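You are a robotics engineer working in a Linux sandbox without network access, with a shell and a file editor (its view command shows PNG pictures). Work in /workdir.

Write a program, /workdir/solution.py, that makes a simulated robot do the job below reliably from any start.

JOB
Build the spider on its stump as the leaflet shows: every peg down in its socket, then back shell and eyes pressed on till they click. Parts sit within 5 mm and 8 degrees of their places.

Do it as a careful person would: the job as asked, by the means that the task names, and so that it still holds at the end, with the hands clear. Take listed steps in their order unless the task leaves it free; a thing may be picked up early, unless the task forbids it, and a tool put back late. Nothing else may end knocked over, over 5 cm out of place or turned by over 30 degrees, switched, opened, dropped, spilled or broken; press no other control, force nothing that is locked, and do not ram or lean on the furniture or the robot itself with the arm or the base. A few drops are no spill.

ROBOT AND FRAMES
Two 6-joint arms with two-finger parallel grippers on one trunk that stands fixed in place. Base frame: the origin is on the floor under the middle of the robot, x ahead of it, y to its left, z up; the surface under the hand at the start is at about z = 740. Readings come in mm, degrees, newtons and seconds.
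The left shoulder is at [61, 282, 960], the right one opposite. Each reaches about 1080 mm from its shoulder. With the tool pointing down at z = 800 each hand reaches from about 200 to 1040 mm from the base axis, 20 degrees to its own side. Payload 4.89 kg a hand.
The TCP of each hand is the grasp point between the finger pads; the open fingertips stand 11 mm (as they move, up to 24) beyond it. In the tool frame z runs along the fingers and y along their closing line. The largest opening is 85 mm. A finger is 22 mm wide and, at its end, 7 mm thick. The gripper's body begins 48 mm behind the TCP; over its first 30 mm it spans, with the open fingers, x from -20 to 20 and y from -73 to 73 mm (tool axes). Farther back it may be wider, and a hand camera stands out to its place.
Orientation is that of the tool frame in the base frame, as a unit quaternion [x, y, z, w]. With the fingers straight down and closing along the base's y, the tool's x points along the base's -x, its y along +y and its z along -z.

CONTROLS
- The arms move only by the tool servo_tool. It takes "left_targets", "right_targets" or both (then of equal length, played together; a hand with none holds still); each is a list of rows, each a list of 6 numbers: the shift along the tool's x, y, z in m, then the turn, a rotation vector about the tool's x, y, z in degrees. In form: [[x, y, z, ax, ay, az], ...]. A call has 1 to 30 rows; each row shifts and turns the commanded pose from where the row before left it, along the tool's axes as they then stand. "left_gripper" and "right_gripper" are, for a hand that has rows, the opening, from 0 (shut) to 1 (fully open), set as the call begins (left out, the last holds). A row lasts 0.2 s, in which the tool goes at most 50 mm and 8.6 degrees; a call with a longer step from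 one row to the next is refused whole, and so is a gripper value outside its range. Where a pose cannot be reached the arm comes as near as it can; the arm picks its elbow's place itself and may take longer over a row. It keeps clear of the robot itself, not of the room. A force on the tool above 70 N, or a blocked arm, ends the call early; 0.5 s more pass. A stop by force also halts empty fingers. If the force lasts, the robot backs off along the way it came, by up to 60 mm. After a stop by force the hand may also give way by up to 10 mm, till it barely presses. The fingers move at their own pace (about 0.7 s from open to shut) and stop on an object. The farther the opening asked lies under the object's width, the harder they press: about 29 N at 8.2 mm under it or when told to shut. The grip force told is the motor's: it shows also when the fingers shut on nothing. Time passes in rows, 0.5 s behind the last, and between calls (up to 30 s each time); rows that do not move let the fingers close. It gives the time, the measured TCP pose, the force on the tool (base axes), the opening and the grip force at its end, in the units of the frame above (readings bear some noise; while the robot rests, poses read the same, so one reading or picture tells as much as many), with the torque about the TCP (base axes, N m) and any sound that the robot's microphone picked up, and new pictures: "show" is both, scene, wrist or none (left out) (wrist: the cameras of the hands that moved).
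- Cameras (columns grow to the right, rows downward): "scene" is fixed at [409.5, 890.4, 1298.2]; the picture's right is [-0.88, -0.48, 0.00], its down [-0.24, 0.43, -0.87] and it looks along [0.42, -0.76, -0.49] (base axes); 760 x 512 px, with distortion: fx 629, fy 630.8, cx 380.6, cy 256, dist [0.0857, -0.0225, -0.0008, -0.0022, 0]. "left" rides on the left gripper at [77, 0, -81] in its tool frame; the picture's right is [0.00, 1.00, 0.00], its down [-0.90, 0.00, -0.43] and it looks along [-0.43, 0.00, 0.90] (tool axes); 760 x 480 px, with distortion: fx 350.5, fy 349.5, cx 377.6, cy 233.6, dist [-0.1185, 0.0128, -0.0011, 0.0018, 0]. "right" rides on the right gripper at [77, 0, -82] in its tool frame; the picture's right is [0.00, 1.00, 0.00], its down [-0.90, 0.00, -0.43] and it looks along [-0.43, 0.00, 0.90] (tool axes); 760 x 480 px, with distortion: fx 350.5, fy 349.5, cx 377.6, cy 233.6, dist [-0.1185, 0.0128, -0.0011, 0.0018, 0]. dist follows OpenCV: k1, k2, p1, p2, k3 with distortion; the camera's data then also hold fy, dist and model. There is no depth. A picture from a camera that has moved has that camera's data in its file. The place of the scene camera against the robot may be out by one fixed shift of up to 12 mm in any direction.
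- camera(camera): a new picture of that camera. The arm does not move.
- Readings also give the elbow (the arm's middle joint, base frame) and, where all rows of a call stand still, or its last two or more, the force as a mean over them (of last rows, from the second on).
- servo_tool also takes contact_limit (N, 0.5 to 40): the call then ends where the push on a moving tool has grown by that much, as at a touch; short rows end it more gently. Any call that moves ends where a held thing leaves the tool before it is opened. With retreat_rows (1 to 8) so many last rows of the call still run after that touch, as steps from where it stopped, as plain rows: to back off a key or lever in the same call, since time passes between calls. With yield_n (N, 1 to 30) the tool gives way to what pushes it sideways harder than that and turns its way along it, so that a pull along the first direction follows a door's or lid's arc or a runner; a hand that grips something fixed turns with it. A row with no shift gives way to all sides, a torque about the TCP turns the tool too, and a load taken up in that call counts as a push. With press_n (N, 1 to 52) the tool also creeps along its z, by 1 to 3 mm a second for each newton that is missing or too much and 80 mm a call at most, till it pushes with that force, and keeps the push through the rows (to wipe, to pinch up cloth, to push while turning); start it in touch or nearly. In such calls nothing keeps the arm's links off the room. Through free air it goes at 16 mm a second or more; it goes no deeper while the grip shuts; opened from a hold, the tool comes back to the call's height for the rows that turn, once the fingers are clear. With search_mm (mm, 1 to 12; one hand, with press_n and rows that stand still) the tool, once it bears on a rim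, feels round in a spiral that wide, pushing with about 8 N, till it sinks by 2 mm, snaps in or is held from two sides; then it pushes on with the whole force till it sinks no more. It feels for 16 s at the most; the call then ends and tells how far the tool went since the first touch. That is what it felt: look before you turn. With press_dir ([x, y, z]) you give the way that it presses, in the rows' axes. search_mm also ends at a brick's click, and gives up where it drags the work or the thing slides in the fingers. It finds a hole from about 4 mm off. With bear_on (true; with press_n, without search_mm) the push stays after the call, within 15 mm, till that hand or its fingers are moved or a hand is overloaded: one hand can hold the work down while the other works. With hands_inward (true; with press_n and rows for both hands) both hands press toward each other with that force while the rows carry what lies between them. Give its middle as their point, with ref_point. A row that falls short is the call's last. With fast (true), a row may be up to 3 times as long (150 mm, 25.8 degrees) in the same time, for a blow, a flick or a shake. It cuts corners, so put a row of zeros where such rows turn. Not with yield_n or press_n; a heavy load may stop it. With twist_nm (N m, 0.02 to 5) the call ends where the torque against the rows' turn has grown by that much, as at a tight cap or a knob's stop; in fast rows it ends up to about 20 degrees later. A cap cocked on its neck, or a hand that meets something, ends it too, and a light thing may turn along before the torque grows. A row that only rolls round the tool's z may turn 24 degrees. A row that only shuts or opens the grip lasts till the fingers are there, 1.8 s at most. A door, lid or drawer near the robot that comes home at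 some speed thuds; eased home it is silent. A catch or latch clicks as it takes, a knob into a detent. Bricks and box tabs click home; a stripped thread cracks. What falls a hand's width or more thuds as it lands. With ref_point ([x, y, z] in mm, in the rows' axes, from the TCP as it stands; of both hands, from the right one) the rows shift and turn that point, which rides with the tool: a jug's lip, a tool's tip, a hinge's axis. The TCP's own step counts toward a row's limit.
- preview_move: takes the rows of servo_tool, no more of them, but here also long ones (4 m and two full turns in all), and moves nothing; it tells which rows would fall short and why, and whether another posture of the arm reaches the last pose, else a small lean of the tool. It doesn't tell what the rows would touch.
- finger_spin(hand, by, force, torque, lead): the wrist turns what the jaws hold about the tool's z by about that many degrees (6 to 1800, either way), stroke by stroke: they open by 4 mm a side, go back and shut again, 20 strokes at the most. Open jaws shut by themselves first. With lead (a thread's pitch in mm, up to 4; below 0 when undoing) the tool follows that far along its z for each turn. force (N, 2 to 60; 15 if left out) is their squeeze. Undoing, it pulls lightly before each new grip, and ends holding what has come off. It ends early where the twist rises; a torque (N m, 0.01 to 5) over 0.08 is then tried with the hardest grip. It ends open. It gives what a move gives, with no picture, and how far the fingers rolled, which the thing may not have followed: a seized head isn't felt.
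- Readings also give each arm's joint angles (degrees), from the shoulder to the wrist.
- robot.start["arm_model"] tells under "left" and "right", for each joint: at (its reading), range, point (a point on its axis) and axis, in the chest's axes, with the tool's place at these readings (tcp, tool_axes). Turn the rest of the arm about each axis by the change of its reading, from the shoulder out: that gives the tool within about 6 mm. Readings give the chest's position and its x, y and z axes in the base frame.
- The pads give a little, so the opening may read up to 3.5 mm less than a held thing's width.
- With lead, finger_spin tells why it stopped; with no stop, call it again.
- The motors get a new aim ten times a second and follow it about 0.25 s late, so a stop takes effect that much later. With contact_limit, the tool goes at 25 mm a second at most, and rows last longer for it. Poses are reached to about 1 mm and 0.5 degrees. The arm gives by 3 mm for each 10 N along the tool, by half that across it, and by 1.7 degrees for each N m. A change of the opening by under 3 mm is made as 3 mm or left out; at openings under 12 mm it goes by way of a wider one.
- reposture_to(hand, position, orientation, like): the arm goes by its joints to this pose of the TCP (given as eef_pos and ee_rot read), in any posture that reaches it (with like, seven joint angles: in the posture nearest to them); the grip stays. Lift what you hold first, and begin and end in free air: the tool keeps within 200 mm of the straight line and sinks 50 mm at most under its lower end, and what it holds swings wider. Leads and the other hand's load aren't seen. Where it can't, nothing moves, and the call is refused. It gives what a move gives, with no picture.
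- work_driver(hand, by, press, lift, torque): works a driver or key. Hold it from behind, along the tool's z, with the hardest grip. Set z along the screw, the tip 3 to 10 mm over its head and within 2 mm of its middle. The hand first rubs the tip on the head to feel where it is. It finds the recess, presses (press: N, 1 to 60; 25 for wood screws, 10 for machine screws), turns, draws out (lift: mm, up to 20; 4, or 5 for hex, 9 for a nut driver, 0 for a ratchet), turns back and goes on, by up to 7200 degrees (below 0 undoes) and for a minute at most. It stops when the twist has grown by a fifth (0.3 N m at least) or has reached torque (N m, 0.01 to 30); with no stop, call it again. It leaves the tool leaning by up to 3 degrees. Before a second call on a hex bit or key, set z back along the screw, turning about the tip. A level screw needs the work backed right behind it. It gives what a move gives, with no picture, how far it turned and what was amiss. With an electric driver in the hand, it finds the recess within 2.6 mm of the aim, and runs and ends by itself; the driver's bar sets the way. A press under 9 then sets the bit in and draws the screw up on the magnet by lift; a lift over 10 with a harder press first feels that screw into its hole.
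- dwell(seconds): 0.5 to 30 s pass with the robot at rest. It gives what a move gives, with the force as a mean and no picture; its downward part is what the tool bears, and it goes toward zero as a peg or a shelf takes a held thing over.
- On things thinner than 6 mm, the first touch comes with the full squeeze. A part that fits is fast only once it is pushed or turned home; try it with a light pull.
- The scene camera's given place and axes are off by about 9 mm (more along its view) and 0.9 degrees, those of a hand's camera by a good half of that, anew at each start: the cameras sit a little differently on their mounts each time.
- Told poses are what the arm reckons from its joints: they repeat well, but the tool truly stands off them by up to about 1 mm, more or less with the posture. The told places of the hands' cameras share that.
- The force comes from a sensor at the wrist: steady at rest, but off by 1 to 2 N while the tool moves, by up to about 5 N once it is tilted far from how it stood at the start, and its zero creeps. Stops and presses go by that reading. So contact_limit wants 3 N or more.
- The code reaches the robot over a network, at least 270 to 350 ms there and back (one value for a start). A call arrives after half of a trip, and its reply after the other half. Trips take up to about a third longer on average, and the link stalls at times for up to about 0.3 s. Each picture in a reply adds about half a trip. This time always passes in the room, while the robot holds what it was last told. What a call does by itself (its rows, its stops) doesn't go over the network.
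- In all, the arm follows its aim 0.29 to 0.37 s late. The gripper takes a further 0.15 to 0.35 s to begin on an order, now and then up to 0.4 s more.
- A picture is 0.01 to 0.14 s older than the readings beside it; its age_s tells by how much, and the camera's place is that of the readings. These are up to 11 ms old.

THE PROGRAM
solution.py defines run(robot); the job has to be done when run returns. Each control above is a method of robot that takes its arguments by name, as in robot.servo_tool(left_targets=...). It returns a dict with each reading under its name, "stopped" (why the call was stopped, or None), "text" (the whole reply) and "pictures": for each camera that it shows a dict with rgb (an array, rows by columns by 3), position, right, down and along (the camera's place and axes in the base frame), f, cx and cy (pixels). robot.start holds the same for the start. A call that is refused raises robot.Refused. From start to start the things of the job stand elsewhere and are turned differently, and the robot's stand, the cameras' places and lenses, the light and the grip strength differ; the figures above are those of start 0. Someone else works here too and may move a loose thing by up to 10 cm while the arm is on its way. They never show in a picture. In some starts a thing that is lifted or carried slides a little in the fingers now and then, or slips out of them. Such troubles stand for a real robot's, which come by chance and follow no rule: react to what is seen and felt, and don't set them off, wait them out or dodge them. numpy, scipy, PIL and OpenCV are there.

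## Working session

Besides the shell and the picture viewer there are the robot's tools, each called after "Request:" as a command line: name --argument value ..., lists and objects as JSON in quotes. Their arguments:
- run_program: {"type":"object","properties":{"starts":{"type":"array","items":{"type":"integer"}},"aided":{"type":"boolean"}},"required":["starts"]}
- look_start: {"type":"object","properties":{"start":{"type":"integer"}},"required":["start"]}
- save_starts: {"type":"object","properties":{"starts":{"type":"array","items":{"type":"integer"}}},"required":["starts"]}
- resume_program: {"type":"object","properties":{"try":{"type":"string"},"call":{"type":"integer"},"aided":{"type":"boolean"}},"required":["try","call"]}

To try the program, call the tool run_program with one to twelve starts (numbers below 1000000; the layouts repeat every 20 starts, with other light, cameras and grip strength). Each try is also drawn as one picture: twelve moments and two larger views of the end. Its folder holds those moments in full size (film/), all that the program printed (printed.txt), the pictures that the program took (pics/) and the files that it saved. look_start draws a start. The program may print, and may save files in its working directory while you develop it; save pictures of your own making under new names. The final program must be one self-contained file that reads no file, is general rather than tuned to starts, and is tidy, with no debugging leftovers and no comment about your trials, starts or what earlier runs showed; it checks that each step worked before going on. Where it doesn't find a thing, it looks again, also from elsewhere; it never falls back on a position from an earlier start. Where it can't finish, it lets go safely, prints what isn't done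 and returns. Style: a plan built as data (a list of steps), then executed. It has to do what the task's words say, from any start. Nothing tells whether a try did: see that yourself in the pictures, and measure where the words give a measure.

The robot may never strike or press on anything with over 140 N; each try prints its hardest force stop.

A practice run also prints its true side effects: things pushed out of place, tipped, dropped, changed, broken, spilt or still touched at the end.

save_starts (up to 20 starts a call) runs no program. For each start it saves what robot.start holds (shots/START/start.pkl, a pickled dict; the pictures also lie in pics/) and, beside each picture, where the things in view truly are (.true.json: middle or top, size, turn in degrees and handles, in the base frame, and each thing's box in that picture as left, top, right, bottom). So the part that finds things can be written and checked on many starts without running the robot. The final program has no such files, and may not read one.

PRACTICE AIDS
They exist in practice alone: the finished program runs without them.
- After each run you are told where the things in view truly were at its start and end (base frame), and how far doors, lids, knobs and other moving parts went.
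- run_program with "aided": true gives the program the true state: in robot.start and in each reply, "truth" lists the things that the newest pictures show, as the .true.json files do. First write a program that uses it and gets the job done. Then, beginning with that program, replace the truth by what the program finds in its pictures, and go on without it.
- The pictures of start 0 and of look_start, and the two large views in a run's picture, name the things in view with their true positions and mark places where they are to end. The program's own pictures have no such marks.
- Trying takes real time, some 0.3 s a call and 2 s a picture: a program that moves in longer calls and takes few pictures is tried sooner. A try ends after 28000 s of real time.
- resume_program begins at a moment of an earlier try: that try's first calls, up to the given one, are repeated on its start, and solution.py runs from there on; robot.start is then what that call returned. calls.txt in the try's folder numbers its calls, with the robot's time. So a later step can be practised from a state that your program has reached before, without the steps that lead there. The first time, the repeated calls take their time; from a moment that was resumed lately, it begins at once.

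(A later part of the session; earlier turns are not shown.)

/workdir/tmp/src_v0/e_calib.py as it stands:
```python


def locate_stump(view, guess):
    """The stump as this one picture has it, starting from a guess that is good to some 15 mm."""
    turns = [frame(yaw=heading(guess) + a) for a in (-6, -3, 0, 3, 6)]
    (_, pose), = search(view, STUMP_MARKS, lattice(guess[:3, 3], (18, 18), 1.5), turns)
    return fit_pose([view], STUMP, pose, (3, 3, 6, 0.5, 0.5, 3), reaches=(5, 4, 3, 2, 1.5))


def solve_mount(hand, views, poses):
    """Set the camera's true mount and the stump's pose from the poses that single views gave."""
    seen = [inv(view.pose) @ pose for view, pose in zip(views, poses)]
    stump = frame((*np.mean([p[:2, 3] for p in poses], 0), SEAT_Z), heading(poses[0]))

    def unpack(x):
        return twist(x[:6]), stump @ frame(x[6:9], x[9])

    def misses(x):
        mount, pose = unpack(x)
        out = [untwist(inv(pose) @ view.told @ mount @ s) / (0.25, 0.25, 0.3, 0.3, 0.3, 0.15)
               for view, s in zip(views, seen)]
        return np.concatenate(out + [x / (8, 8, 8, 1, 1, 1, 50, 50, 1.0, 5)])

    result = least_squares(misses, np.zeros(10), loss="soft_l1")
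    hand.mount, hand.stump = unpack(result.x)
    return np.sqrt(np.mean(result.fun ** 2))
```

```bash
cd /workdir && ls && wc -l src/*.py && cat src/a_geometry.py src/b_models.py
```

```text
ba0.py
build.py
cmp.py
dbg.py
dv.py
edge.py
exp1.py
exp2.py
exp3.py
geo.py
lib0.py
m1.py
m2.py
m3.py
main.py
pics
runs
shots
show.py
shp.py
solution.py
src
start0
survey.py
t1.py
t10.py
t11.py
t2.py
t3.py
t4.py
t5.py
t6.py
t7.py
t8.py
t9.py
tmp
  165 src/a_geometry.py
  149 src/b_models.py
  222 src/c_vision.py
  144 src/d_hand.py
   57 src/e_calib.py
  737 total
import functools
import itertools
from collections import namedtuple

import cv2
import numpy as np
from scipy.ndimage import binary_opening, map_coordinates
from scipy.optimize import least_squares, linear_sum_assignment
from scipy.spatial import ConvexHull, cKDTree
from scipy.spatial.transform import Rotation


# ---------------------------------------------------------------- geometry

def frame(pos=(0, 0, 0), yaw=0.0, pitch=0.0, roll=0.0):
    """A 4x4 pose from a place and turns about z, then the new y, then the new x."""
    T = np.eye(4)
    T[:3, :3] = Rotation.from_euler("ZYX", [yaw, pitch, roll], degrees=True).as_matrix()
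    T[:3, 3] = pos
    return T


def twist(x):
    """A 4x4 pose from a shift and a rotation vector."""
    T = np.eye(4)
    T[:3, :3] = cv2.Rodrigues(np.radians(np.asarray(x[3:6], float)))[0]
    T[:3, 3] = x[:3]
    return T


def untwist(T):
    return np.r_[T[:3, 3], Rotation.from_matrix(T[:3, :3]).as_rotvec(degrees=True)]


def inv(T):
    return np.linalg.inv(T)


def apply(T, points):
    return np.asarray(points, float) @ T[:3, :3].T + T[:3, 3]


def shifted(T, x=0.0, y=0.0, z=0.0):
    """The pose T moved along the base axes."""
    return frame((x, y, z)) @ T


def backed(T, distance):
    """The tool pose T drawn back along its fingers."""
    return T @ frame((0, 0, -distance))


def heading(T):
    return np.degrees(np.arctan2(T[1, 0], T[0, 0]))


def tilt(T):
    return np.degrees(np.arccos(np.clip(T[2, 2], -1, 1)))


def wrap(angle):
    return (angle + 180.0) % 360.0 - 180.0


def norm(v):
    return np.linalg.norm(v, axis=-1)


def ramp(v, low, high):
    return np.clip((v - low) / (high - low), 0, 1)


def lattice(centre, half, step):
    """Places on a level grid round a centre."""
    xs, ys = (np.arange(-h, h + step / 2, step) for h in half)
    return np.array(centre, float) + np.stack(np.meshgrid(xs, ys, [0.0]), -1).reshape(-1, 3)


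# ---------------------------------------------------------------- shapes

def ball(centre, radii, n=160):
    k = np.arange(n) + 0.5
    z, turn = 1 - 2 * k / n, k * np.pi * (3 - 5 ** 0.5)
    s = np.sqrt(1 - z * z)
    return np.array(centre) + np.c_[s * np.cos(turn), s * np.sin(turn), z] * radii


def ring(centre, radius, n=32):
    turn = np.arange(n) * 2 * np.pi / n
    return np.array(centre) + radius * np.c_[np.cos(turn), np.sin(turn), 0 * turn]


def lathe(profile, x=0.0, y=0.0, n=32):
    """An upright round body from (radius, height) pairs."""
    return np.vstack([ring((x, y, z), r, n) for r, z in profile])


def rod(start, end, radii):
    """A round bar between two (x, z) places, its radii spread evenly along it."""
    dx, dz = np.subtract(end, start)
    heights = np.linspace(0, np.hypot(dx, dz), len(radii))
    along = frame((start[0], 0, start[1]), pitch=np.degrees(np.arctan2(dx, dz)))
    return apply(along, lathe(zip(radii, heights), n=24))


def box(xs, ys, zs, rounding=0.0):
    if not rounding:
        return np.array(list(itertools.product(xs, ys, zs)), float)
    core = box(*[(lo + rounding, hi - rounding) for lo, hi in (xs, ys, zs)])
    caps = np.array([d for d in itertools.product((-1, 0, 1), repeat=3) if any(d)])
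    return (core[:, None] + rounding * caps / norm(caps)[:, None]).reshape(-1, 3)


class Piece:
    """A convex body. Its tone names the colour step at its outline; a flat piece hides nothing."""

    def __init__(self, points, tone=None):
        self.tone, self.planes = tone, None
        if np.ptp(points[:, 2]) > 0:
            hull = ConvexHull(points)
            points, self.planes = points[hull.vertices], np.unique(hull.equations.round(5), axis=0)
        self.points = points
        self.centre = (points.min(0) + points.max(0)) / 2
        self.radius = norm(points - self.centre).max()

    def hides(self, points, eye, margin):
        """Which of the lines from the points to the eye pass through the piece."""
        hidden = np.zeros(len(points), bool)
        if self.planes is None:
            return hidden
        way = eye - points
        near = norm(np.cross(self.centre - points, way)) < (self.radius + 2 * margin) * norm(way)
        out = points[near] @ self.planes[:, :3].T + self.planes[:, 3] - margin
        rate = way[near] @ self.planes[:, :3].T + 1e-12
        enter = np.where(rate < 0, -out / rate, 0).max(1, initial=0)
        leave = np.where(rate > 0, -out / rate, 1).min(1, initial=1)
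        hidden[near] = enter < leave
        return hidden

    def gap(self, points):
        """A lower bound on each point's distance from the piece, below zero inside it."""
        gap = norm(points - self.centre) - self.radius
        near = gap < 30
        if self.planes is not None:
            gap[near] = np.maximum(gap[near], (points[near] @ self.planes[:, :3].T + self.planes[:, 3]).max(1))
        return gap


def skin(pieces, step):
    """Points spread over the pieces' surfaces."""
    points = []
    for piece in pieces:
        spans = zip(piece.points.min(0), piece.points.max(0))
        axes = [np.linspace(low, high, int((high - low) / step) + 2) for low, high in spans]
        grid = np.stack(np.meshgrid(*axes), -1).reshape(-1, 3)
        gap = piece.gap(grid)
        points += [piece.points, grid[(gap < 0.01) & (gap > -step)]]
    points = np.vstack(points)
    return points[np.unique(np.rint(points / (0.8 * step)), axis=0, return_index=True)[1]]


def gaps(pieces, pose, points):
    """Each point's distance from the nearest of the pieces."""
    local = apply(inv(pose), points)
    return np.min([piece.gap(local) for piece in pieces], axis=0)


# ---------------------------------------------------------------- the robot's hand

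DOWN = frame(pitch=180)
CAMERA_ON_TOOL = frame((77, 0, -82), pitch=-25.46) @ frame(yaw=90)
FINGER_PIECES = 6


def fingertip(opening):
    """How far the fingertips stand beyond the TCP."""
    return np.sqrt(57.5 ** 2 - (opening / 2 - 5.7) ** 2) - 33.6


@functools.lru_cache(maxsize=None)
def gripper(opening):
    """The hand as convex pieces in the tool frame, the fingers first."""
    half, tip = opening / 2, fingertip(opening)
    finger = [
        box((-11, 11), (half, half + 7.5), (tip - 37.5, tip)),
        np.vstack([box((-7.5, 7.5), (half + 7, half + 11), (tip - 5, tip - 4)),
                   box((-7.5, 7.5), (half + 7, half + 19), (tip - 40, tip - 38))]),
        np.vstack([box((-14, 14), (half + 4, half + 31), (tip - 56, tip - 46)),
                   box((-19.5, 19.5), (half + 2, half + 13), (tip - 48, tip - 39)),
                   box((-19.5, 19.5), (7, 55 + 0.42 * half), (-88, -72))]),
    ]
    body = [box((-40, 40), (-45, 45), (-250, -80)), box((-57, -25), (-25, 25), (-120, -80)),
            box((40, 94), (-22, 22), (-125, -78))]
    return [Piece(p) for p in finger + [p * (1, -1, 1) for p in finger] + body]


# ---------------------------------------------------------------- the kit

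BENCH_Z = 740.0
SEAT_Z = 782.0  # tops of the sockets and racks; the frames of the stump and of the pegs lie at this height
PEG_LENGTH = 11.5


def socket(x, y, yaw):
    return frame((x, y, 0), yaw)


def leg_socket(yaw):
    return frame(yaw=yaw) @ frame((30, 0, 0))


ABDOMEN_SOCKETS = [socket(31, 0, 0)]
LONG_SOCKETS = [leg_socket(a) for a in (42, -42, 138, -138)]
SHORT_SOCKETS = [leg_socket(a) for a in (74, -74, 106, -106)]
FEELER_SOCKETS = [socket(-72, 17, 174), socket(-72, -17, -174)]
SOCKETS = ABDOMEN_SOCKETS + LONG_SOCKETS + SHORT_SOCKETS + FEELER_SOCKETS
SHELL_SEATS = [frame((0, 0, 8))]
EYE_SEATS = [frame((-46, 12.5, 17)), frame((-46, -12.5, 17))]

PEG = box((-4.5, 4.5), (-3.5, 3.5), (-PEG_LENGTH, 0.5), 0.6)


class Model:
    """A thing's shape as convex pieces, and its colours as (colour, points) marks."""

    def __init__(self, pieces, marks=(), step=2.0):
        self.pieces, self.marks, self.cloud = pieces, marks, skin(pieces, step)


class Kind(Model):
    """A kind of part. It is taken at its hold point, the fingertips going reach beyond that."""

    def __init__(self, name, pieces, marks, hold, reach, width, stand=None):
        super().__init__(pieces, marks)
        self.name, self.hold, self.reach, self.width = name, np.array(hold, float), reach, width
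        self.stand, self.round = stand, stand is None


STUMP = Model(
    [Piece(apply(s, box((-4.8, 4.8), (-3.8, 3.8), [0])), "dark") for s in SOCKETS]
    + [Piece(apply(s, box((-7, 7), (-6, 6), (-16, -1.2)))) for s in SOCKETS]
    + [Piece(lathe([(4, 8), (4, 13.3)]), "light"), Piece(lathe([(10.95, -1), (10.95, 7.65)]), "dark")]
    + [Piece(lathe([(3, 17), (3, 22.3)], *s[:2, 3]), "light") for s in EYE_SEATS]
    + [Piece(lathe([(7, 0), (7, 17)], *s[:2, 3])) for s in EYE_SEATS]
    + [Piece(ball((-44, 0, -1), (16, 22, 14))), Piece(lathe([(23, -16), (23, -1.2)])),
       Piece(lathe([(56, -42), (47, -16)])), Piece(box((-11, 11), (-72, 72), (-42, -35)))],
    [("dark", np.array([(-44, 0, 12), (-36, 0, 10), (-52, 0, 10), (0, 8, 8), (0, -8, 8), (-8, 0, 8)])),
     ("dark", np.array([s[:3, 3] for s in SOCKETS])),
     ("grey", ring((0, 0, -1), 19, 12)),
     ("grey", np.vstack([apply(s, [(0, 5, 0), (0, -5, 0), (6, 0, 0)]) for s in FEELER_SOCKETS])),
     ("brown", np.array([(x, y, -36) for x in (-5, 5) for y in (-52, 52)], float)),
     ("bench", ring((0, 0, -42), 100, 12))], 3.0)
RACK = Model([Piece(box((-11, 12), (-23, 23), (-42, -1))), Piece(box((-11, 12), (-40, 40), (-42, -35)))], step=4.0)
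CRADLE = Model([Piece(box((-11, 13), (-11, 11), (-42, -1))), Piece(box((13, 55), (-11, 11), (-42, -9))),
                Piece(box((-33, 77), (-11, 11), (-42, -35)))], step=4.0)


def limb(name, knee, ankle, foot, girth, tone, joint, hold, width):
    """A leg or feeler in the frame of its peg: x runs out along it, z up."""
    hip = (6.1, 5.0)
    pieces = [
        Piece(box((-6, 7), (-5, 5), (0, 7), 0.6), tone),
        Piece(PEG, tone),
        Piece(rod(hip, knee, girth * np.array([3.5, 4.85, 5.35, 5.2])), tone),
        Piece(rod(knee, ankle, girth * np.array([5.2, 5.5, 5.1, 3.9])), tone),
        Piece(rod(ankle, foot, girth * np.array([4.0, 3.9, 3.3, 2.05])), tone),
        Piece(ball((knee[0], 0, knee[1]), 6.3 * girth ** 2), joint),
        Piece(ball((ankle[0], 0, ankle[1]), 5.05 * girth ** 2), joint),
    ]

    def line(start, end, y=0.0):
        return np.array([(x, y, z) for x, z in np.linspace(start, end, 5)[1:4]])

    marks = [(joint, box((knee[0] - 2, knee[0] + 2), (-2.5, 2.5), [knee[1] + 3])),
             (tone, np.vstack([line(hip, knee), box((-3, 3), (-2.5, 2.5), [6])])),
             (tone, np.vstack([line(knee, ankle)[1:], line(ankle, foot)])),
             ("not " + tone, np.vstack([line(knee, ankle, y) for y in (-13, 13)]))]
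    return Kind(name, pieces, marks, hold, 22.0, width, RACK)


def abdomen():
    centre, radii = np.array([40.0, 0, 14.1]), np.array([34.65, 23.8, 21.65])

    def on_back(points):
        flat = (points - centre)[:, :2] / radii[:2]
        return np.c_[points[:, :2], centre[2] + 0.5 + radii[2] * np.sqrt(1 - (flat ** 2).sum(1))]

    spots = [(25.2, 4.3, 7.3), (41.6, 4.8, 8.4), (57.4, 3.8, 6.0)]
    pieces = [Piece(box((-7, 11.5), (-5, 5), (0, 7), 0.6), "dark"), Piece(PEG, "dark"),
              Piece(ball(centre, radii, 700), "dark")]
    pieces += [Piece(on_back(ring((x, 0, 0), np.array([a, b, 0]))), "orange") for x, a, b in spots]
    marks = [("orange", on_back(box([x for x, _, _ in spots], (-3, 3), [0]))),
             ("dark", on_back(box((20, 34, 50, 62), (-14, 14), [0]))),
             ("dark", on_back(box((12, 17, 33.5, 50), [0], [0])))]
    return Kind("abdomen", pieces, marks, centre, 16.0, 47.4, CRADLE)


LONG_LEG = limb("long leg", (45.6, 38.3), (86.5, 7.7), (108.5, -38.6), 1.0, "dark", "orange", (39, 0, 34), 10.8)
SHORT_LEG = limb("short leg", (38.1, 30.2), (72.2, 5.9), (90.2, -38.3), 1.0, "orange", "dark", (33, 0, 28), 10.8)
FEELER = limb("feeler", (21.4, 22.2), (40.1, 4.3), (49.9, -38.9), 0.95, "cream", "dark", (21, 0, 26), 10.0)
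ABDOMEN = abdomen()
SHELL = Kind(
    "back shell",
    [Piece(lathe([(26, 0), (26, 7.6), (13, 13)], n=64), "red"),
     Piece(lathe([(12.9, 13), (12.9, 23.5), (9.2, 27.5), (5, 29.2), (1, 29.8)], n=48), "red")],
    [("red", ring((0, 0, 22), 5, 4)), ("red", ring((0, 0, 8), 21, 10)), ("not red", ring((0, 0, 6), 38, 10))],
    (0, 0, 19.5), 5.3, 25.6)
EYE = Kind(
    "eye",
    [Piece(lathe([(7.45, 0), (7.45, 10), (5.9, 13.6), (3, 15.5)], n=48), "yellow"),
     Piece(ring((0, 0, 15.95), 2.75), "dark")],
    [("yellow", ring((0, 0, 5), 4, 6)), ("yellow", ring((0, 0, 10), 5.5, 8)),
     ("not yellow", ring((0, 0, 8), 17, 10))],
    (0, 0, 8), 5.3, 14.9)
```

```bash
cd /workdir && cat src/c_vision.py src/d_hand.py src/e_calib.py
```

```text
# ---------------------------------------------------------------- pictures

BENCH_RGB = np.array([200.0, 175.0, 132.0])
STEPS = {  # the colour mix that falls when one leaves a piece of that tone; for other tones any change counts
    "dark": (-0.4, -0.4, -0.2), "light": (0.35, 0.35, 0.3),
    "orange": (0.8, -0.4, -0.4), "red": (0.8, -0.9, 0.0), "yellow": (0.4, 0.4, -1.0),
}


class View:
    """One picture of a hand's camera, balanced on the bench's colour."""

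    def __init__(self, picture, hand, opening):
        self.hand, self.lens = hand, picture
        self.told = np.eye(4)
        u, _, vt = np.linalg.svd(np.stack([picture[k] for k in ("right", "down", "along")], 1))
        self.told[:3, :3], self.told[:3, 3] = u @ vt, picture["position"]
        self.tool = self.told @ inv(CAMERA_ON_TOOL)
        self.fingers = (gripper(round(opening, 1))[:FINGER_PIECES], self.tool)
        self.rgb = picture["rgb"].astype(np.float32)
        self.rgb *= (BENCH_RGB / self.bench_colour()).astype(np.float32)
        self.channels = cv2.split(cv2.GaussianBlur(self.rgb, (0, 0), 0.7))
        self.classes = self.open = None

    @property
    def pose(self):
        return self.told @ self.hand.mount

    def bench_colour(self):
        rgb = self.rgb[::4, ::4].reshape(-1, 3)
        r, g, b = rgb.T + 1
        tan = (g > 90) & (r / g > 1.0) & (r / g < 1.3) & (b / g > 0.6) & (b / g < 0.86)
        return np.median(rgb[tan], axis=0) if tan.sum() > 500 else BENCH_RGB

    def pixels(self, points, pose=None):
        """Where points in the base frame show in the picture."""
        q = apply(inv(self.pose if pose is None else pose), points)
        depth = np.maximum(q[..., 2], 1e-3)
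        x, y = np.clip(q[..., 0] / depth, -2, 2), np.clip(q[..., 1] / depth, -2, 2)
        k1, k2, p1, p2, k3 = self.lens["dist"]
        r2 = x * x + y * y
        gain = 1 + r2 * (k1 + r2 * (k2 + r2 * k3))
        u = x * gain + 2 * p1 * x * y + p2 * (r2 + 2 * x * x)
        v = y * gain + 2 * p2 * x * y + p1 * (r2 + 2 * y * y)
        return np.stack([self.lens["f"] * u + self.lens["cx"], self.lens["fy"] * v + self.lens["cy"]], -1)

    def covers(self, pixels, border=0):
        size = np.array(self.rgb.shape[1::-1])
        return ((pixels >= border) & (pixels <= size - 1 - border)).all(-1)

    def colour_class(self, name):
        """A map of how well each pixel matches a named colour."""
        if self.classes is None:
            r, g, b = self.channels
            warm, tan, bright = (r - g) / (r + g + 12), (g - b) / (g + b + 12), (r + g + b) / BENCH_RGB.sum()
            plain = ramp(warm, 0.2, 0.13) * ramp(tan, 0.3, 0.22)
            self.classes = {
                "orange": ramp(warm, 0.16, 0.26) * ramp(tan, 0.14, 0.24) * ramp(r, 60, 100),
                "red": ramp(warm, 0.25, 0.4) * ramp(tan, 0.24, 0.12),
                "yellow": ramp(tan, 0.26, 0.4) * ramp(warm, 0.22, 0.15),
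                "brown": ramp(warm, 0.1, 0.15) * ramp(bright, 0.75, 0.6),
                "dark": ramp(bright, 0.58, 0.4) * plain,
                "grey": ramp(tan, 0.12, 0.08) * ramp(bright, 0.3, 0.45) * ramp(bright, 1.15, 1.0) * plain,
                "cream": ramp(bright, 0.6, 0.85) * ramp(tan, 0.0, 0.04) * ramp(tan, 0.17, 0.11) * plain,
                "bench": ramp(bright, 0.35, 0.5) * ramp(tan, 0.075, 0.105) * ramp(tan, 0.28, 0.22)
                * ramp(warm, 0.16, 0.12),
            }
        return 1 - self.classes[name[4:]] if name.startswith("not ") else self.classes[name]

    def sample(self, image, points):
        """The image's values where the points show, and which of them the fingers leave in view."""
        if self.open is None:
            self.open = ~self.silhouettes([self.fingers])
        pixels = self.pixels(points)
        u = np.rint(pixels[..., 0]).astype(int).clip(0, image.shape[1] - 1)
        v = np.rint(pixels[..., 1]).astype(int).clip(0, image.shape[0] - 1)
        return image[v, u], self.covers(pixels) & self.open[v, u]

    def silhouettes(self, bodies, grow=1):
        """A mask of the pixels that the (pieces, pose) bodies cover."""
        mask = np.zeros(self.rgb.shape[:2], np.uint8)
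        for pieces, pose in bodies:
            for piece in pieces:
                points = apply(pose, piece.points)
                if apply(inv(self.pose), points)[:, 2].min() > 2:
                    cv2.fillConvexPoly(mask, cv2.convexHull(np.rint(self.pixels(points)).astype(np.int32)), 1)
        return cv2.dilate(mask, np.ones((grow, grow), np.uint8)) > 0

    def hidden(self, points, bodies, margin=0.8):
        """Which points lie behind the fingers or behind one of the (pieces, pose) bodies."""
        hidden = np.zeros(len(points), bool)
        for pieces, pose in [self.fingers, *bodies]:
            local, eye = apply(inv(pose), points), apply(inv(pose), self.pose[:3, 3])
            for piece in pieces:
                hidden |= piece.hides(local, eye, margin)
        return hidden


def colour_score(views, marks, poses):
    """For each pose, how well the pictures show the model's (colour, points) marks."""
    score = np.ones(len(poses))
    for name, points in marks:
        placed = np.einsum("nij,kj->nki", poses[:, :3, :3], points) + poses[:, None, :3, 3]
        total = count = 0
        for view in views:
            values, seen = view.sample(view.colour_class(name), placed)
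            total, count = total + (values * seen).sum(1), count + seen.sum(1)
        score *= 0.05 + 0.95 * total / np.maximum(count, 0.5 * len(points))
    return score ** (1 / len(marks))


def search(views, marks, places, turns, count=1, apart=20.0):
    """The best (score, pose) matches of the marks over all places and turns, kept apart."""
    best, poses = np.zeros(len(places)), np.tile(np.eye(4), (len(places), 1, 1))
    for turn in turns:
        trial = np.tile(turn, (len(places), 1, 1))
        trial[:, :3, 3] += places
        rows = np.flatnonzero(colour_score(views, [(marks[0][0], marks[0][1][:1])], trial) > 0.2)
        score = colour_score(views, marks, trial[rows])
        better = score > best[rows]
        best[rows[better]], poses[rows[better]] = score[better], trial[rows[better]]
    found = []
    while len(found) < count and best.max() > 0.2:
        k = best.argmax()
        top = (best >= 0.97 * best[k]) & (norm(places - places[k]) < apart / 2)
        found.append((best[k], shifted(poses[k], *(places[top].mean(0) - places[k]))))
        best = np.where(norm(places - places[k]) < apart, 0, best)
    return found


# ---------------------------------------------------------------- fitting outlines

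Edges = namedtuple("Edges", "points pixels normals weights expected")
Fit = namedtuple("Fit", "pose support")


def outline(view, pieces, pose, bodies):
    """Points on the pieces' visible outlines (model frame), their outward pixel normals and tones."""
    seen_from = inv(view.pose) @ pose
    points, normals, tones, owners = [], [], [], []
    for k, piece in enumerate(pieces):
        q = apply(seen_from, piece.points)
        if piece.tone is None or q[:, 2].min() < 20:
            continue
        flat = view.lens["f"] * q[:, :2] / q[:, 2:]
        order = cv2.convexHull(flat.astype(np.float32), returnPoints=False).ravel()
        order = np.r_[order, order[0]]
        lengths = norm(np.diff(flat[order], axis=0))
        run = np.r_[0, np.cumsum(lengths)]
        at = np.arange(1.0, run[-1], 2.5)
        side = np.searchsorted(run, at) - 1
        keep = (lengths[side] < 10) | (np.minimum(at - run[side], run[side + 1] - at) > 2)
        at, side = at[keep], side[keep]
        start, way = piece.points[order[side]], piece.points[order[side + 1]] - piece.points[order[side]]
        here = start + way * ((at - run[side]) / lengths[side])[:, None]
        along = view.pixels(apply(pose, here + 0.01 * way)) - view.pixels(apply(pose, here))
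        points.append(here)
        normals.append(np.c_[along[:, 1], -along[:, 0]] / (norm(along)[:, None] + 1e-12))
        tones += [piece.tone] * len(here)
        owners += [k] * len(here)
    if not points:
        return np.zeros((0, 3)), np.zeros((0, 2)), np.array([], str)
    points, normals, tones, owners = np.vstack(points), np.vstack(normals), np.array(tones), np.array(owners)
    placed = apply(pose, points)
    seen = view.covers(view.pixels(placed), 10) & ~view.hidden(placed, bodies)
    eye = inv(seen_from)[:3, 3]
    for k, piece in enumerate(pieces):
        seen &= ~piece.hides(points, eye, 0.3) | (owners == k)
    return points[seen], normals[seen], tones[seen]


def find_edges(view, pieces, pose, bodies, reach):
    """For each outline point, the colour step of its kind within reach pixels along its normal."""
    points, normals, tones = outline(view, pieces, pose, bodies)
    pixels = view.pixels(apply(pose, points))
    offsets = np.arange(-reach - 1, reach + 1.1, 0.5)
    lines = pixels[:, None] + offsets[None, :, None] * normals[:, None]
    profile = np.stack([map_coordinates(channel, [lines[..., 1], lines[..., 0]], order=1, mode="nearest")
                        for channel in view.channels], -1)
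    change, offsets = profile[:, :-2] - profile[:, 2:], offsets[1:-1]
    fall = 0.6 * norm(change)
    for tone in set(tones) & set(STEPS):
        fall[tones == tone] = change[tones == tone] @ STEPS[tone]
    before, mid, after = fall[:, :-2], fall[:, 1:-1], fall[:, 2:]
    peaks = np.where((mid >= before) & (mid > after) & (mid > 2.5), mid, 0)
    rows, k = np.arange(len(points)), (np.sqrt(peaks) / (1 + (offsets[1:-1] / reach) ** 2)).argmax(1)
    before, mid, after, found = before[rows, k], mid[rows, k], after[rows, k], peaks[rows, k] > 0
    offset = offsets[k + 1] + 0.25 * (before - after) / np.minimum(before - 2 * mid + after, -1e-6)
    return Edges(points[found], (pixels + offset[:, None] * normals)[found], normals[found],
                 np.minimum(mid[found] / 12, 1), len(points))


def fit_pose(views, model, pose, sigma, bodies=(), reaches=(5, 3, 2, 1.5), start=(0,) * 6, pivot=(0, 0, 0)):
    """The model's pose refined on its outlines, and the share of them that the pictures bear out.

    sigma is the room for each shift and turn, in the model's axes at the pivot."""
    sigma, x = np.maximum(sigma, 1e-3), np.array(start, float)
    before, after = pose @ frame(pivot), inv(frame(pivot))

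    def misses(y):
        placed = before @ twist(y) @ after
        return np.concatenate([((view.pixels(apply(placed, e.points)) - e.pixels) * e.normals).sum(1)
                               for view, e in zip(views, edges)])

    for reach in reaches:
        edges = [find_edges(view, model.pieces, before @ twist(x) @ after, bodies, reach) for view in views]
        weights, miss = np.concatenate([e.weights for e in edges]), misses(x)
        slope = np.stack([(misses(x + 0.01 * d) - miss) / 0.01 for d in np.eye(6)], 1)
        change = np.zeros(6)
        for scale in np.geomspace(reach, 0.25 * reach, 6):
            trust = weights / (1 + ((miss + slope @ change) / scale) ** 2) ** 2
            normal = slope.T @ (slope * trust[:, None]) + np.diag(sigma ** -2.0)
            change = -np.linalg.solve(normal, slope.T @ (trust * miss) + x / sigma ** 2)
        x = x + change
    support = (abs(misses(x)) < 0.8).sum() / max(sum(e.expected for e in edges), 20)
    return Fit(before @ twist(x) @ after, support)


def best_fit(fits):
    return max(fits, key=lambda fit: fit.support, default=Fit(None, 0.0))


# ---------------------------------------------------------------- moving an arm

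STILL = [0.0] * 6
TRAVEL_Z = 925.0  # TCP height at which a held leg's foot clears the spider's knees


class Failure(Exception):
    """A step that did not work."""


def tool_pose(pos, yaw=0.0, lean=0.0):
    """The fingers down, leaning by lean toward the heading yaw; the camera trails behind."""
    return frame(pos, yaw, -lean) @ DOWN


def raised(T):
    """The tool pose T drawn back to the height of travel."""
    return backed(T, max(TRAVEL_Z - T[2, 3], 0) / max(-T[2, 2], 0.5))


def aimed(point, distance, yaw=0.0, lean=0.0):
    """The tool pose whose camera has the point at that distance, just clear of the fingers."""
    tool = tool_pose((0, 0, 0), yaw, lean)
    return shifted(tool, *(point - apply(tool @ CAMERA_ON_TOOL, np.array([0, -0.2, 0.98]) * distance)))


class Hand:
    """An arm with its gripper and camera. pose is the pose that it was last sent to."""

    def __init__(self, robot, name):
        self.robot, self.name, self.side = robot, name, 1 if name == "left" else -1
        self.base = np.add(robot.start["chest position"], robot.start["arm_model"][name]["point"][0])
        self.home = tool_pose((560, 430 * self.side, 980))
        self.mount = np.eye(4)  # the camera's true place against its told one
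        self.stump = None  # the stump's pose as this arm reckons it
        self.part = self.grasp = None  # what it holds, and the tool's pose in that part's frame
        self.clicks = 0
        self.reading = robot.start
        self.pose = self.picture().tool

    @property
    def opening(self):
        return self.reading[self.name + "_width"]

    @property
    def force(self):
        return np.array(self.reading[self.name + "_contact_force"])

    def measured(self):
        T = np.eye(4)
        T[:3, :3] = Rotation.from_quat(self.reading[self.name + "_ee_rot"]).as_matrix()
        T[:3, 3] = self.reading[self.name + "_eef_pos"] + self.bias
        return T

    def picture(self):
        view = View(self.reading["pictures"][self.name], self, self.opening)
        self.bias = view.tool[:3, 3] - self.reading[self.name + "_eef_pos"]
        return view

    def look(self):
        self.servo([STILL], show="wrist")
        return self.picture()

    def posture(self, T):
        """The stretch from shoulder to wrist (817 mm at most), the arm's swing and the wrist's roll."""
        wrist = T[:3, 3] - 242 * T[:3, 2] - self.base
        swing = np.arctan2(wrist[1], wrist[0]) + self.side * np.arcsin(134 / max(norm(wrist[:2]), 135))
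        inward = self.side * np.array([np.sin(swing), -np.cos(swing), 0])
        ahead = self.side * np.cross(inward, T[:3, 2])
        ahead /= norm(ahead) + 1e-9
        roll = np.arctan2(np.cross(ahead, T[:3, 0]) @ T[:3, 2], -ahead @ T[:3, 0])
        return norm(wrist - 134 * inward - 100 * ahead), np.degrees(swing), np.degrees(roll)

    def reaches(self, *poses, spare=0.0):
        return all(300 < stretch < 811 - spare and abs(roll) < 172 - spare / 2
                   for stretch, _, roll in map(self.posture, poses))

    def angles(self, T):
        """The tool's yaw, pitch and roll, the yaw counted the way round that the wrist allows."""
        angles = Rotation.from_matrix((T @ DOWN)[:3, :3]).as_euler("ZYX", degrees=True)
        _, swing, roll = self.posture(T)
        angles[0] = swing + roll + wrap(angles[0] - swing - roll)
        return angles

    def path(self, poses, step):
        """Poses a row apart along the straight lines through the given ones."""
        path = []
        for pair in zip(poses, poses[1:]):
            start, end = (np.r_[T[:3, 3], self.angles(T)] for T in pair)
            count = int(max(norm(end[:3] - start[:3]) / step, abs(end[3:] - start[3:]).sum() / 8)) + 1
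            path += [frame(x[:3], *x[3:]) @ DOWN for x in np.linspace(start, end, count + 1)[1:]]
        return path

    def rows(self, targets, step):
        path = self.path([self.pose, *targets], step)
        return [untwist(inv(at) @ to) * (1e-3, 1e-3, 1e-3, 1, 1, 1) for at, to in zip([self.pose] + path, path)]

    def servo(self, rows, opening=None, **options):
        """Play the rows; tells why the call was stopped, if it was."""
        if opening is not None:
            options[self.name + "_gripper"] = float(np.clip(opening / 85, 0, 1))
        options[self.name + "_targets"] = [[float(v) for v in row] for row in rows]
        self.reading = self.robot.servo_tool(**options)
        self.clicks += any(line.startswith("heard") and ("snap" in line or "click" in line)
                           for line in self.reading["text"].splitlines())
        for row in rows:
            self.pose = self.pose @ twist(np.multiply(row, (1e3, 1e3, 1e3, 1, 1, 1)))
        off = untwist(inv(self.pose) @ self.measured())
        if self.reading["stopped"] or "press_n" in options or norm(off[:3]) > 4 or norm(off[3:]) > 2:
            self.pose = self.measured()
        return self.reading["stopped"]

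    def move(self, *targets, step=40.0, opening=None, free=True):
        """Go through the poses in straight lines. In free air the scatter of the landing is learnt."""
        rows = self.rows(targets, step) + [STILL] * 2
        for first in range(0, len(rows), 30):
            if self.servo(rows[first:first + 30], opening):
                raise Failure(f"the {self.name} arm was stopped: {self.reading['stopped']}")
        if norm(self.pose[:3, 3] - targets[-1][:3, 3]) > 8:
            raise Failure(f"the {self.name} arm fell short of its goal")
        if free:
            self.pose = self.pose @ twist(0.4 * untwist(inv(self.pose) @ self.measured()))

    def feel(self, target, force, step):
        """Go toward the pose and stop at a touch; tells whether there was one."""
        rows = self.rows([target], step)
        return any(self.servo(rows[first:first + 30], contact_limit=force) for first in range(0, len(rows), 30))

    def travel(self, target, opening=None):
        """Go to the pose over the top of everything on the bench."""
        way = [raised(self.pose), raised(target)]
        if not self.reaches(*self.path(way, 40)):
            way[1:1] = [shifted(T, -100, 60 * self.side) for T in way]
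        self.move(*way, target, opening=opening)

    def grip(self, opening):
        self.servo([STILL], opening)
        return self.opening

    def park(self):
        if norm(self.pose[:3, 3] - self.home[:3, 3]) > 10:
            self.travel(self.home)


# ---------------------------------------------------------------- the cameras' mounts

CALIBRATION_VIEWS = [  # distance, yaw, lean
    (170, 0, 15), (150, 0, 35), (150, 90, 0), (150, -90, 0), (160, 90, 30), (160, -90, 30), (150, 140, 0),
    (170, 45, 30), (170, -45, 30), (150, -140, 0), (200, 0, 25), (160, 60, 15), (160, -60, 15),
]


def locate_stump(view, guess, span):
    """The stump as this one picture has it, given a guess that is good to the span."""
    turns = [frame(yaw=heading(guess) + a) for a in np.linspace(-0.5, 0.5, 7) * span]
    matches = search([view], STUMP.marks, lattice(guess[:3, 3], (span, span), 1.5), turns, 3, 4.0)
    return best_fit(fit_pose([view], STUMP, pose, (3, 3, 6, 0.5, 0.5, 3), reaches=(5, 4, 3, 2, 1.5))
                    for _, pose in matches)


def solve_mount(hand, views, poses):
    """Set the camera's true mount and the stump's pose from the poses that single views gave."""
    seen = [inv(view.pose) @ pose for view, pose in zip(views, poses)]
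    stump = frame((*np.mean([p[:2, 3] for p in poses], 0), SEAT_Z), heading(poses[0]))

    def unpack(x):
        return twist(x[:6]), stump @ frame(x[6:9], x[9])

    def misses(x):
        mount, pose = unpack(x)
        out = [untwist(inv(pose) @ view.told @ mount @ s) / (0.25, 0.25, 0.3, 0.3, 0.3, 0.15)
               for view, s in zip(views, seen)]
        return np.concatenate(out + [x / (8, 8, 8, 1, 1, 1, 50, 50, 1.0, 5)])

    hand.mount, hand.stump = unpack(least_squares(misses, np.zeros(10), loss="soft_l1").x)


def calibrate(hand, guess):
    """Look at the stump from several sides to learn where the camera sits; gives the views, or none."""
    stations = [(yaw, aimed(apply(guess, (-10, 0, 0)), distance, yaw, lean))
                for distance, yaw, lean in CALIBRATION_VIEWS]
    stations = [station for station in stations if hand.reaches(station[1], raised(station[1]), spare=6)]
    views, poses = [], []
    for tried, (_, tool) in enumerate(stations[:1] + sorted(stations[1:7], key=lambda s: s[0]) + stations[7:]):
        if len(views) >= 7 or tried >= len(views) + 3:
            break
        hand.travel(tool, 85)
        view = hand.look()
        fit = locate_stump(view, poses[0] if poses else guess, 20 if poses else 30)
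        if fit.support > 0.6:
            views.append(view)
            poses.append(fit.pose)
    if len(views) < 4:
        return []
    for _ in range(2):
        solve_mount(hand, views, poses)
        poses = [fit_pose([view], STUMP, hand.stump, (3, 3, 6, 0.5, 0.5, 3)).pose for view in views]
    solve_mount(hand, views, poses)
    return views
```

```bash
cd /workdir && cat build.py dbg.py dv.py; ls runs tmp shots | head -120
```

```text
import glob,sys
src=''.join(open(f).read() for f in sorted(glob.glob('/workdir/src/*.py')))
open('/workdir/main.py','w').write(src)
if len(sys.argv)>1:
    tail=''.join(open(f'/workdir/{f}').read() for f in sys.argv[1:] if f!='final')
    open('/workdir/solution.py','w').write(src+tail)


# ---- development only
import pickle as _pk, time as _time
_LOG=[];_F=open('dev.txt','w')
def note(*a):
    print(*[np.round(x,2).tolist() if isinstance(x,(np.ndarray,float,np.floating)) else x for x in a],file=_F,flush=True)
_look=Hand.look;_servo=Hand.servo
def _dlook(self,tag=None):
    import sys
    cmd=self.pose.copy();cam=self.robot.camera;got={}
    class R:
        def camera(s,**k): got.update(cam(**k));return got
    rb=self.robot;self.robot=R()
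    try: v=_look(self)
    finally: self.robot=rb
    tag=tag or f'{len(_LOG)}_{sys._getframe(1).f_code.co_name}'
    _LOG.append((tag,self.name,got['pictures'][self.name],dict(w=self.opening,mount=self.mount.copy(),stump=self.stump,truth=got.get('truth'),t=self.reading['time_s'])))
    note('look',tag,self.name,self.reading['time_s'],v.tool[:3,3],'off',untwist(inv(cmd)@v.tool),'w',self.opening)
    return v
def _dservo(self,rows,opening=None,**o):
    r=_servo(self,rows,opening,**o)
    ex=[l[:200] for l in r['text'].split('\n') if not l.startswith(('left','right','chest','time'))]
    if ex or r['stopped']: note('   !',r['time_s'],[e[:75] if 'changed by as much' in e else e for e in ex],self.measured()[:3,3],self.force,self.opening)
    return r
Hand.look=_dlook;Hand.servo=_dservo
def _save(): _pk.dump(_LOG,open('log.pkl','wb'))
from main import *
import pickle,time
np.set_printoptions(precision=2,suppress=True,linewidth=200)
class H:
    def __init__(s,x=np.zeros(6)): s.mount=twist(x)
def load(run): return {t:(h,p,e) for t,h,p,e in pickle.load(open(f'/workdir/runs/{run}/log.pkl','rb'))}
def draw(view,items,centre=None,size=(240,240),k=3,bodies=(),label='',wire=()):
    if centre is None: c=np.array([380,240])
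    else: c=view.pixels(np.array(centre,float))
    x0=int(np.clip(c[0]-size[0]/2,0,760-size[0]));y0=int(np.clip(c[1]-size[1]/2,0,480-size[1]))
    im=np.clip(view.rgb[y0:y0+size[1],x0:x0+size[0],::-1]*1.0,0,255)
    im=(255*(im/255)**0.8).astype(np.uint8)
    im=cv2.resize(im,None,fx=k,fy=k,interpolation=cv2.INTER_CUBIC)
    for pieces,pose in items:
        P,N,T=outline(view,pieces,pose,bodies)
        for q in view.pixels(apply(pose,P)):
            cv2.circle(im,tuple(np.rint((((q-[x0,y0])+.5)*k-.5)*16).astype(int)),14,(0,255,0),-1,cv2.LINE_AA,4)
    for pieces,pose in wire:
        for p in pieces:
            w=apply(pose,p.points)
            if apply(inv(view.pose),w)[:,2].min()<5: continue
            q=((view.pixels(w)-[x0,y0]+.5)*k-.5).astype(np.int32)
            cv2.polylines(im,[cv2.convexHull(q)],True,(255,255,0),1)
    im=im[::-1,::-1].copy();cv2.putText(im,label,(3,14),0,.5,(255,0,255),1,cv2.LINE_AA);return im
def sheet(ims,n,f='/workdir/tmp/z.jpg'):
    ims=list(ims)
    while len(ims)%n: ims.append(ims[0]*0)
    cv2.imwrite(f,np.vstack([np.hstack(ims[i:i+n]) for i in range(0,len(ims),n)]),[1,90])
runs:
002_start1
003_start0
004_start0
005_start0
006_start1
006_start3
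007_start7
008_start7
009_start7

shots:
0
1
10
11
12
13
14
15
16
17
18
19
2
3
4
5
6
7
8
9

tmp:
c0.npy
limbs.pkl
m7.pkl
s.jpg
src_v0
sv0.jpg
sv12.jpg
sv18.jpg
sv6.jpg
z.jpg
```

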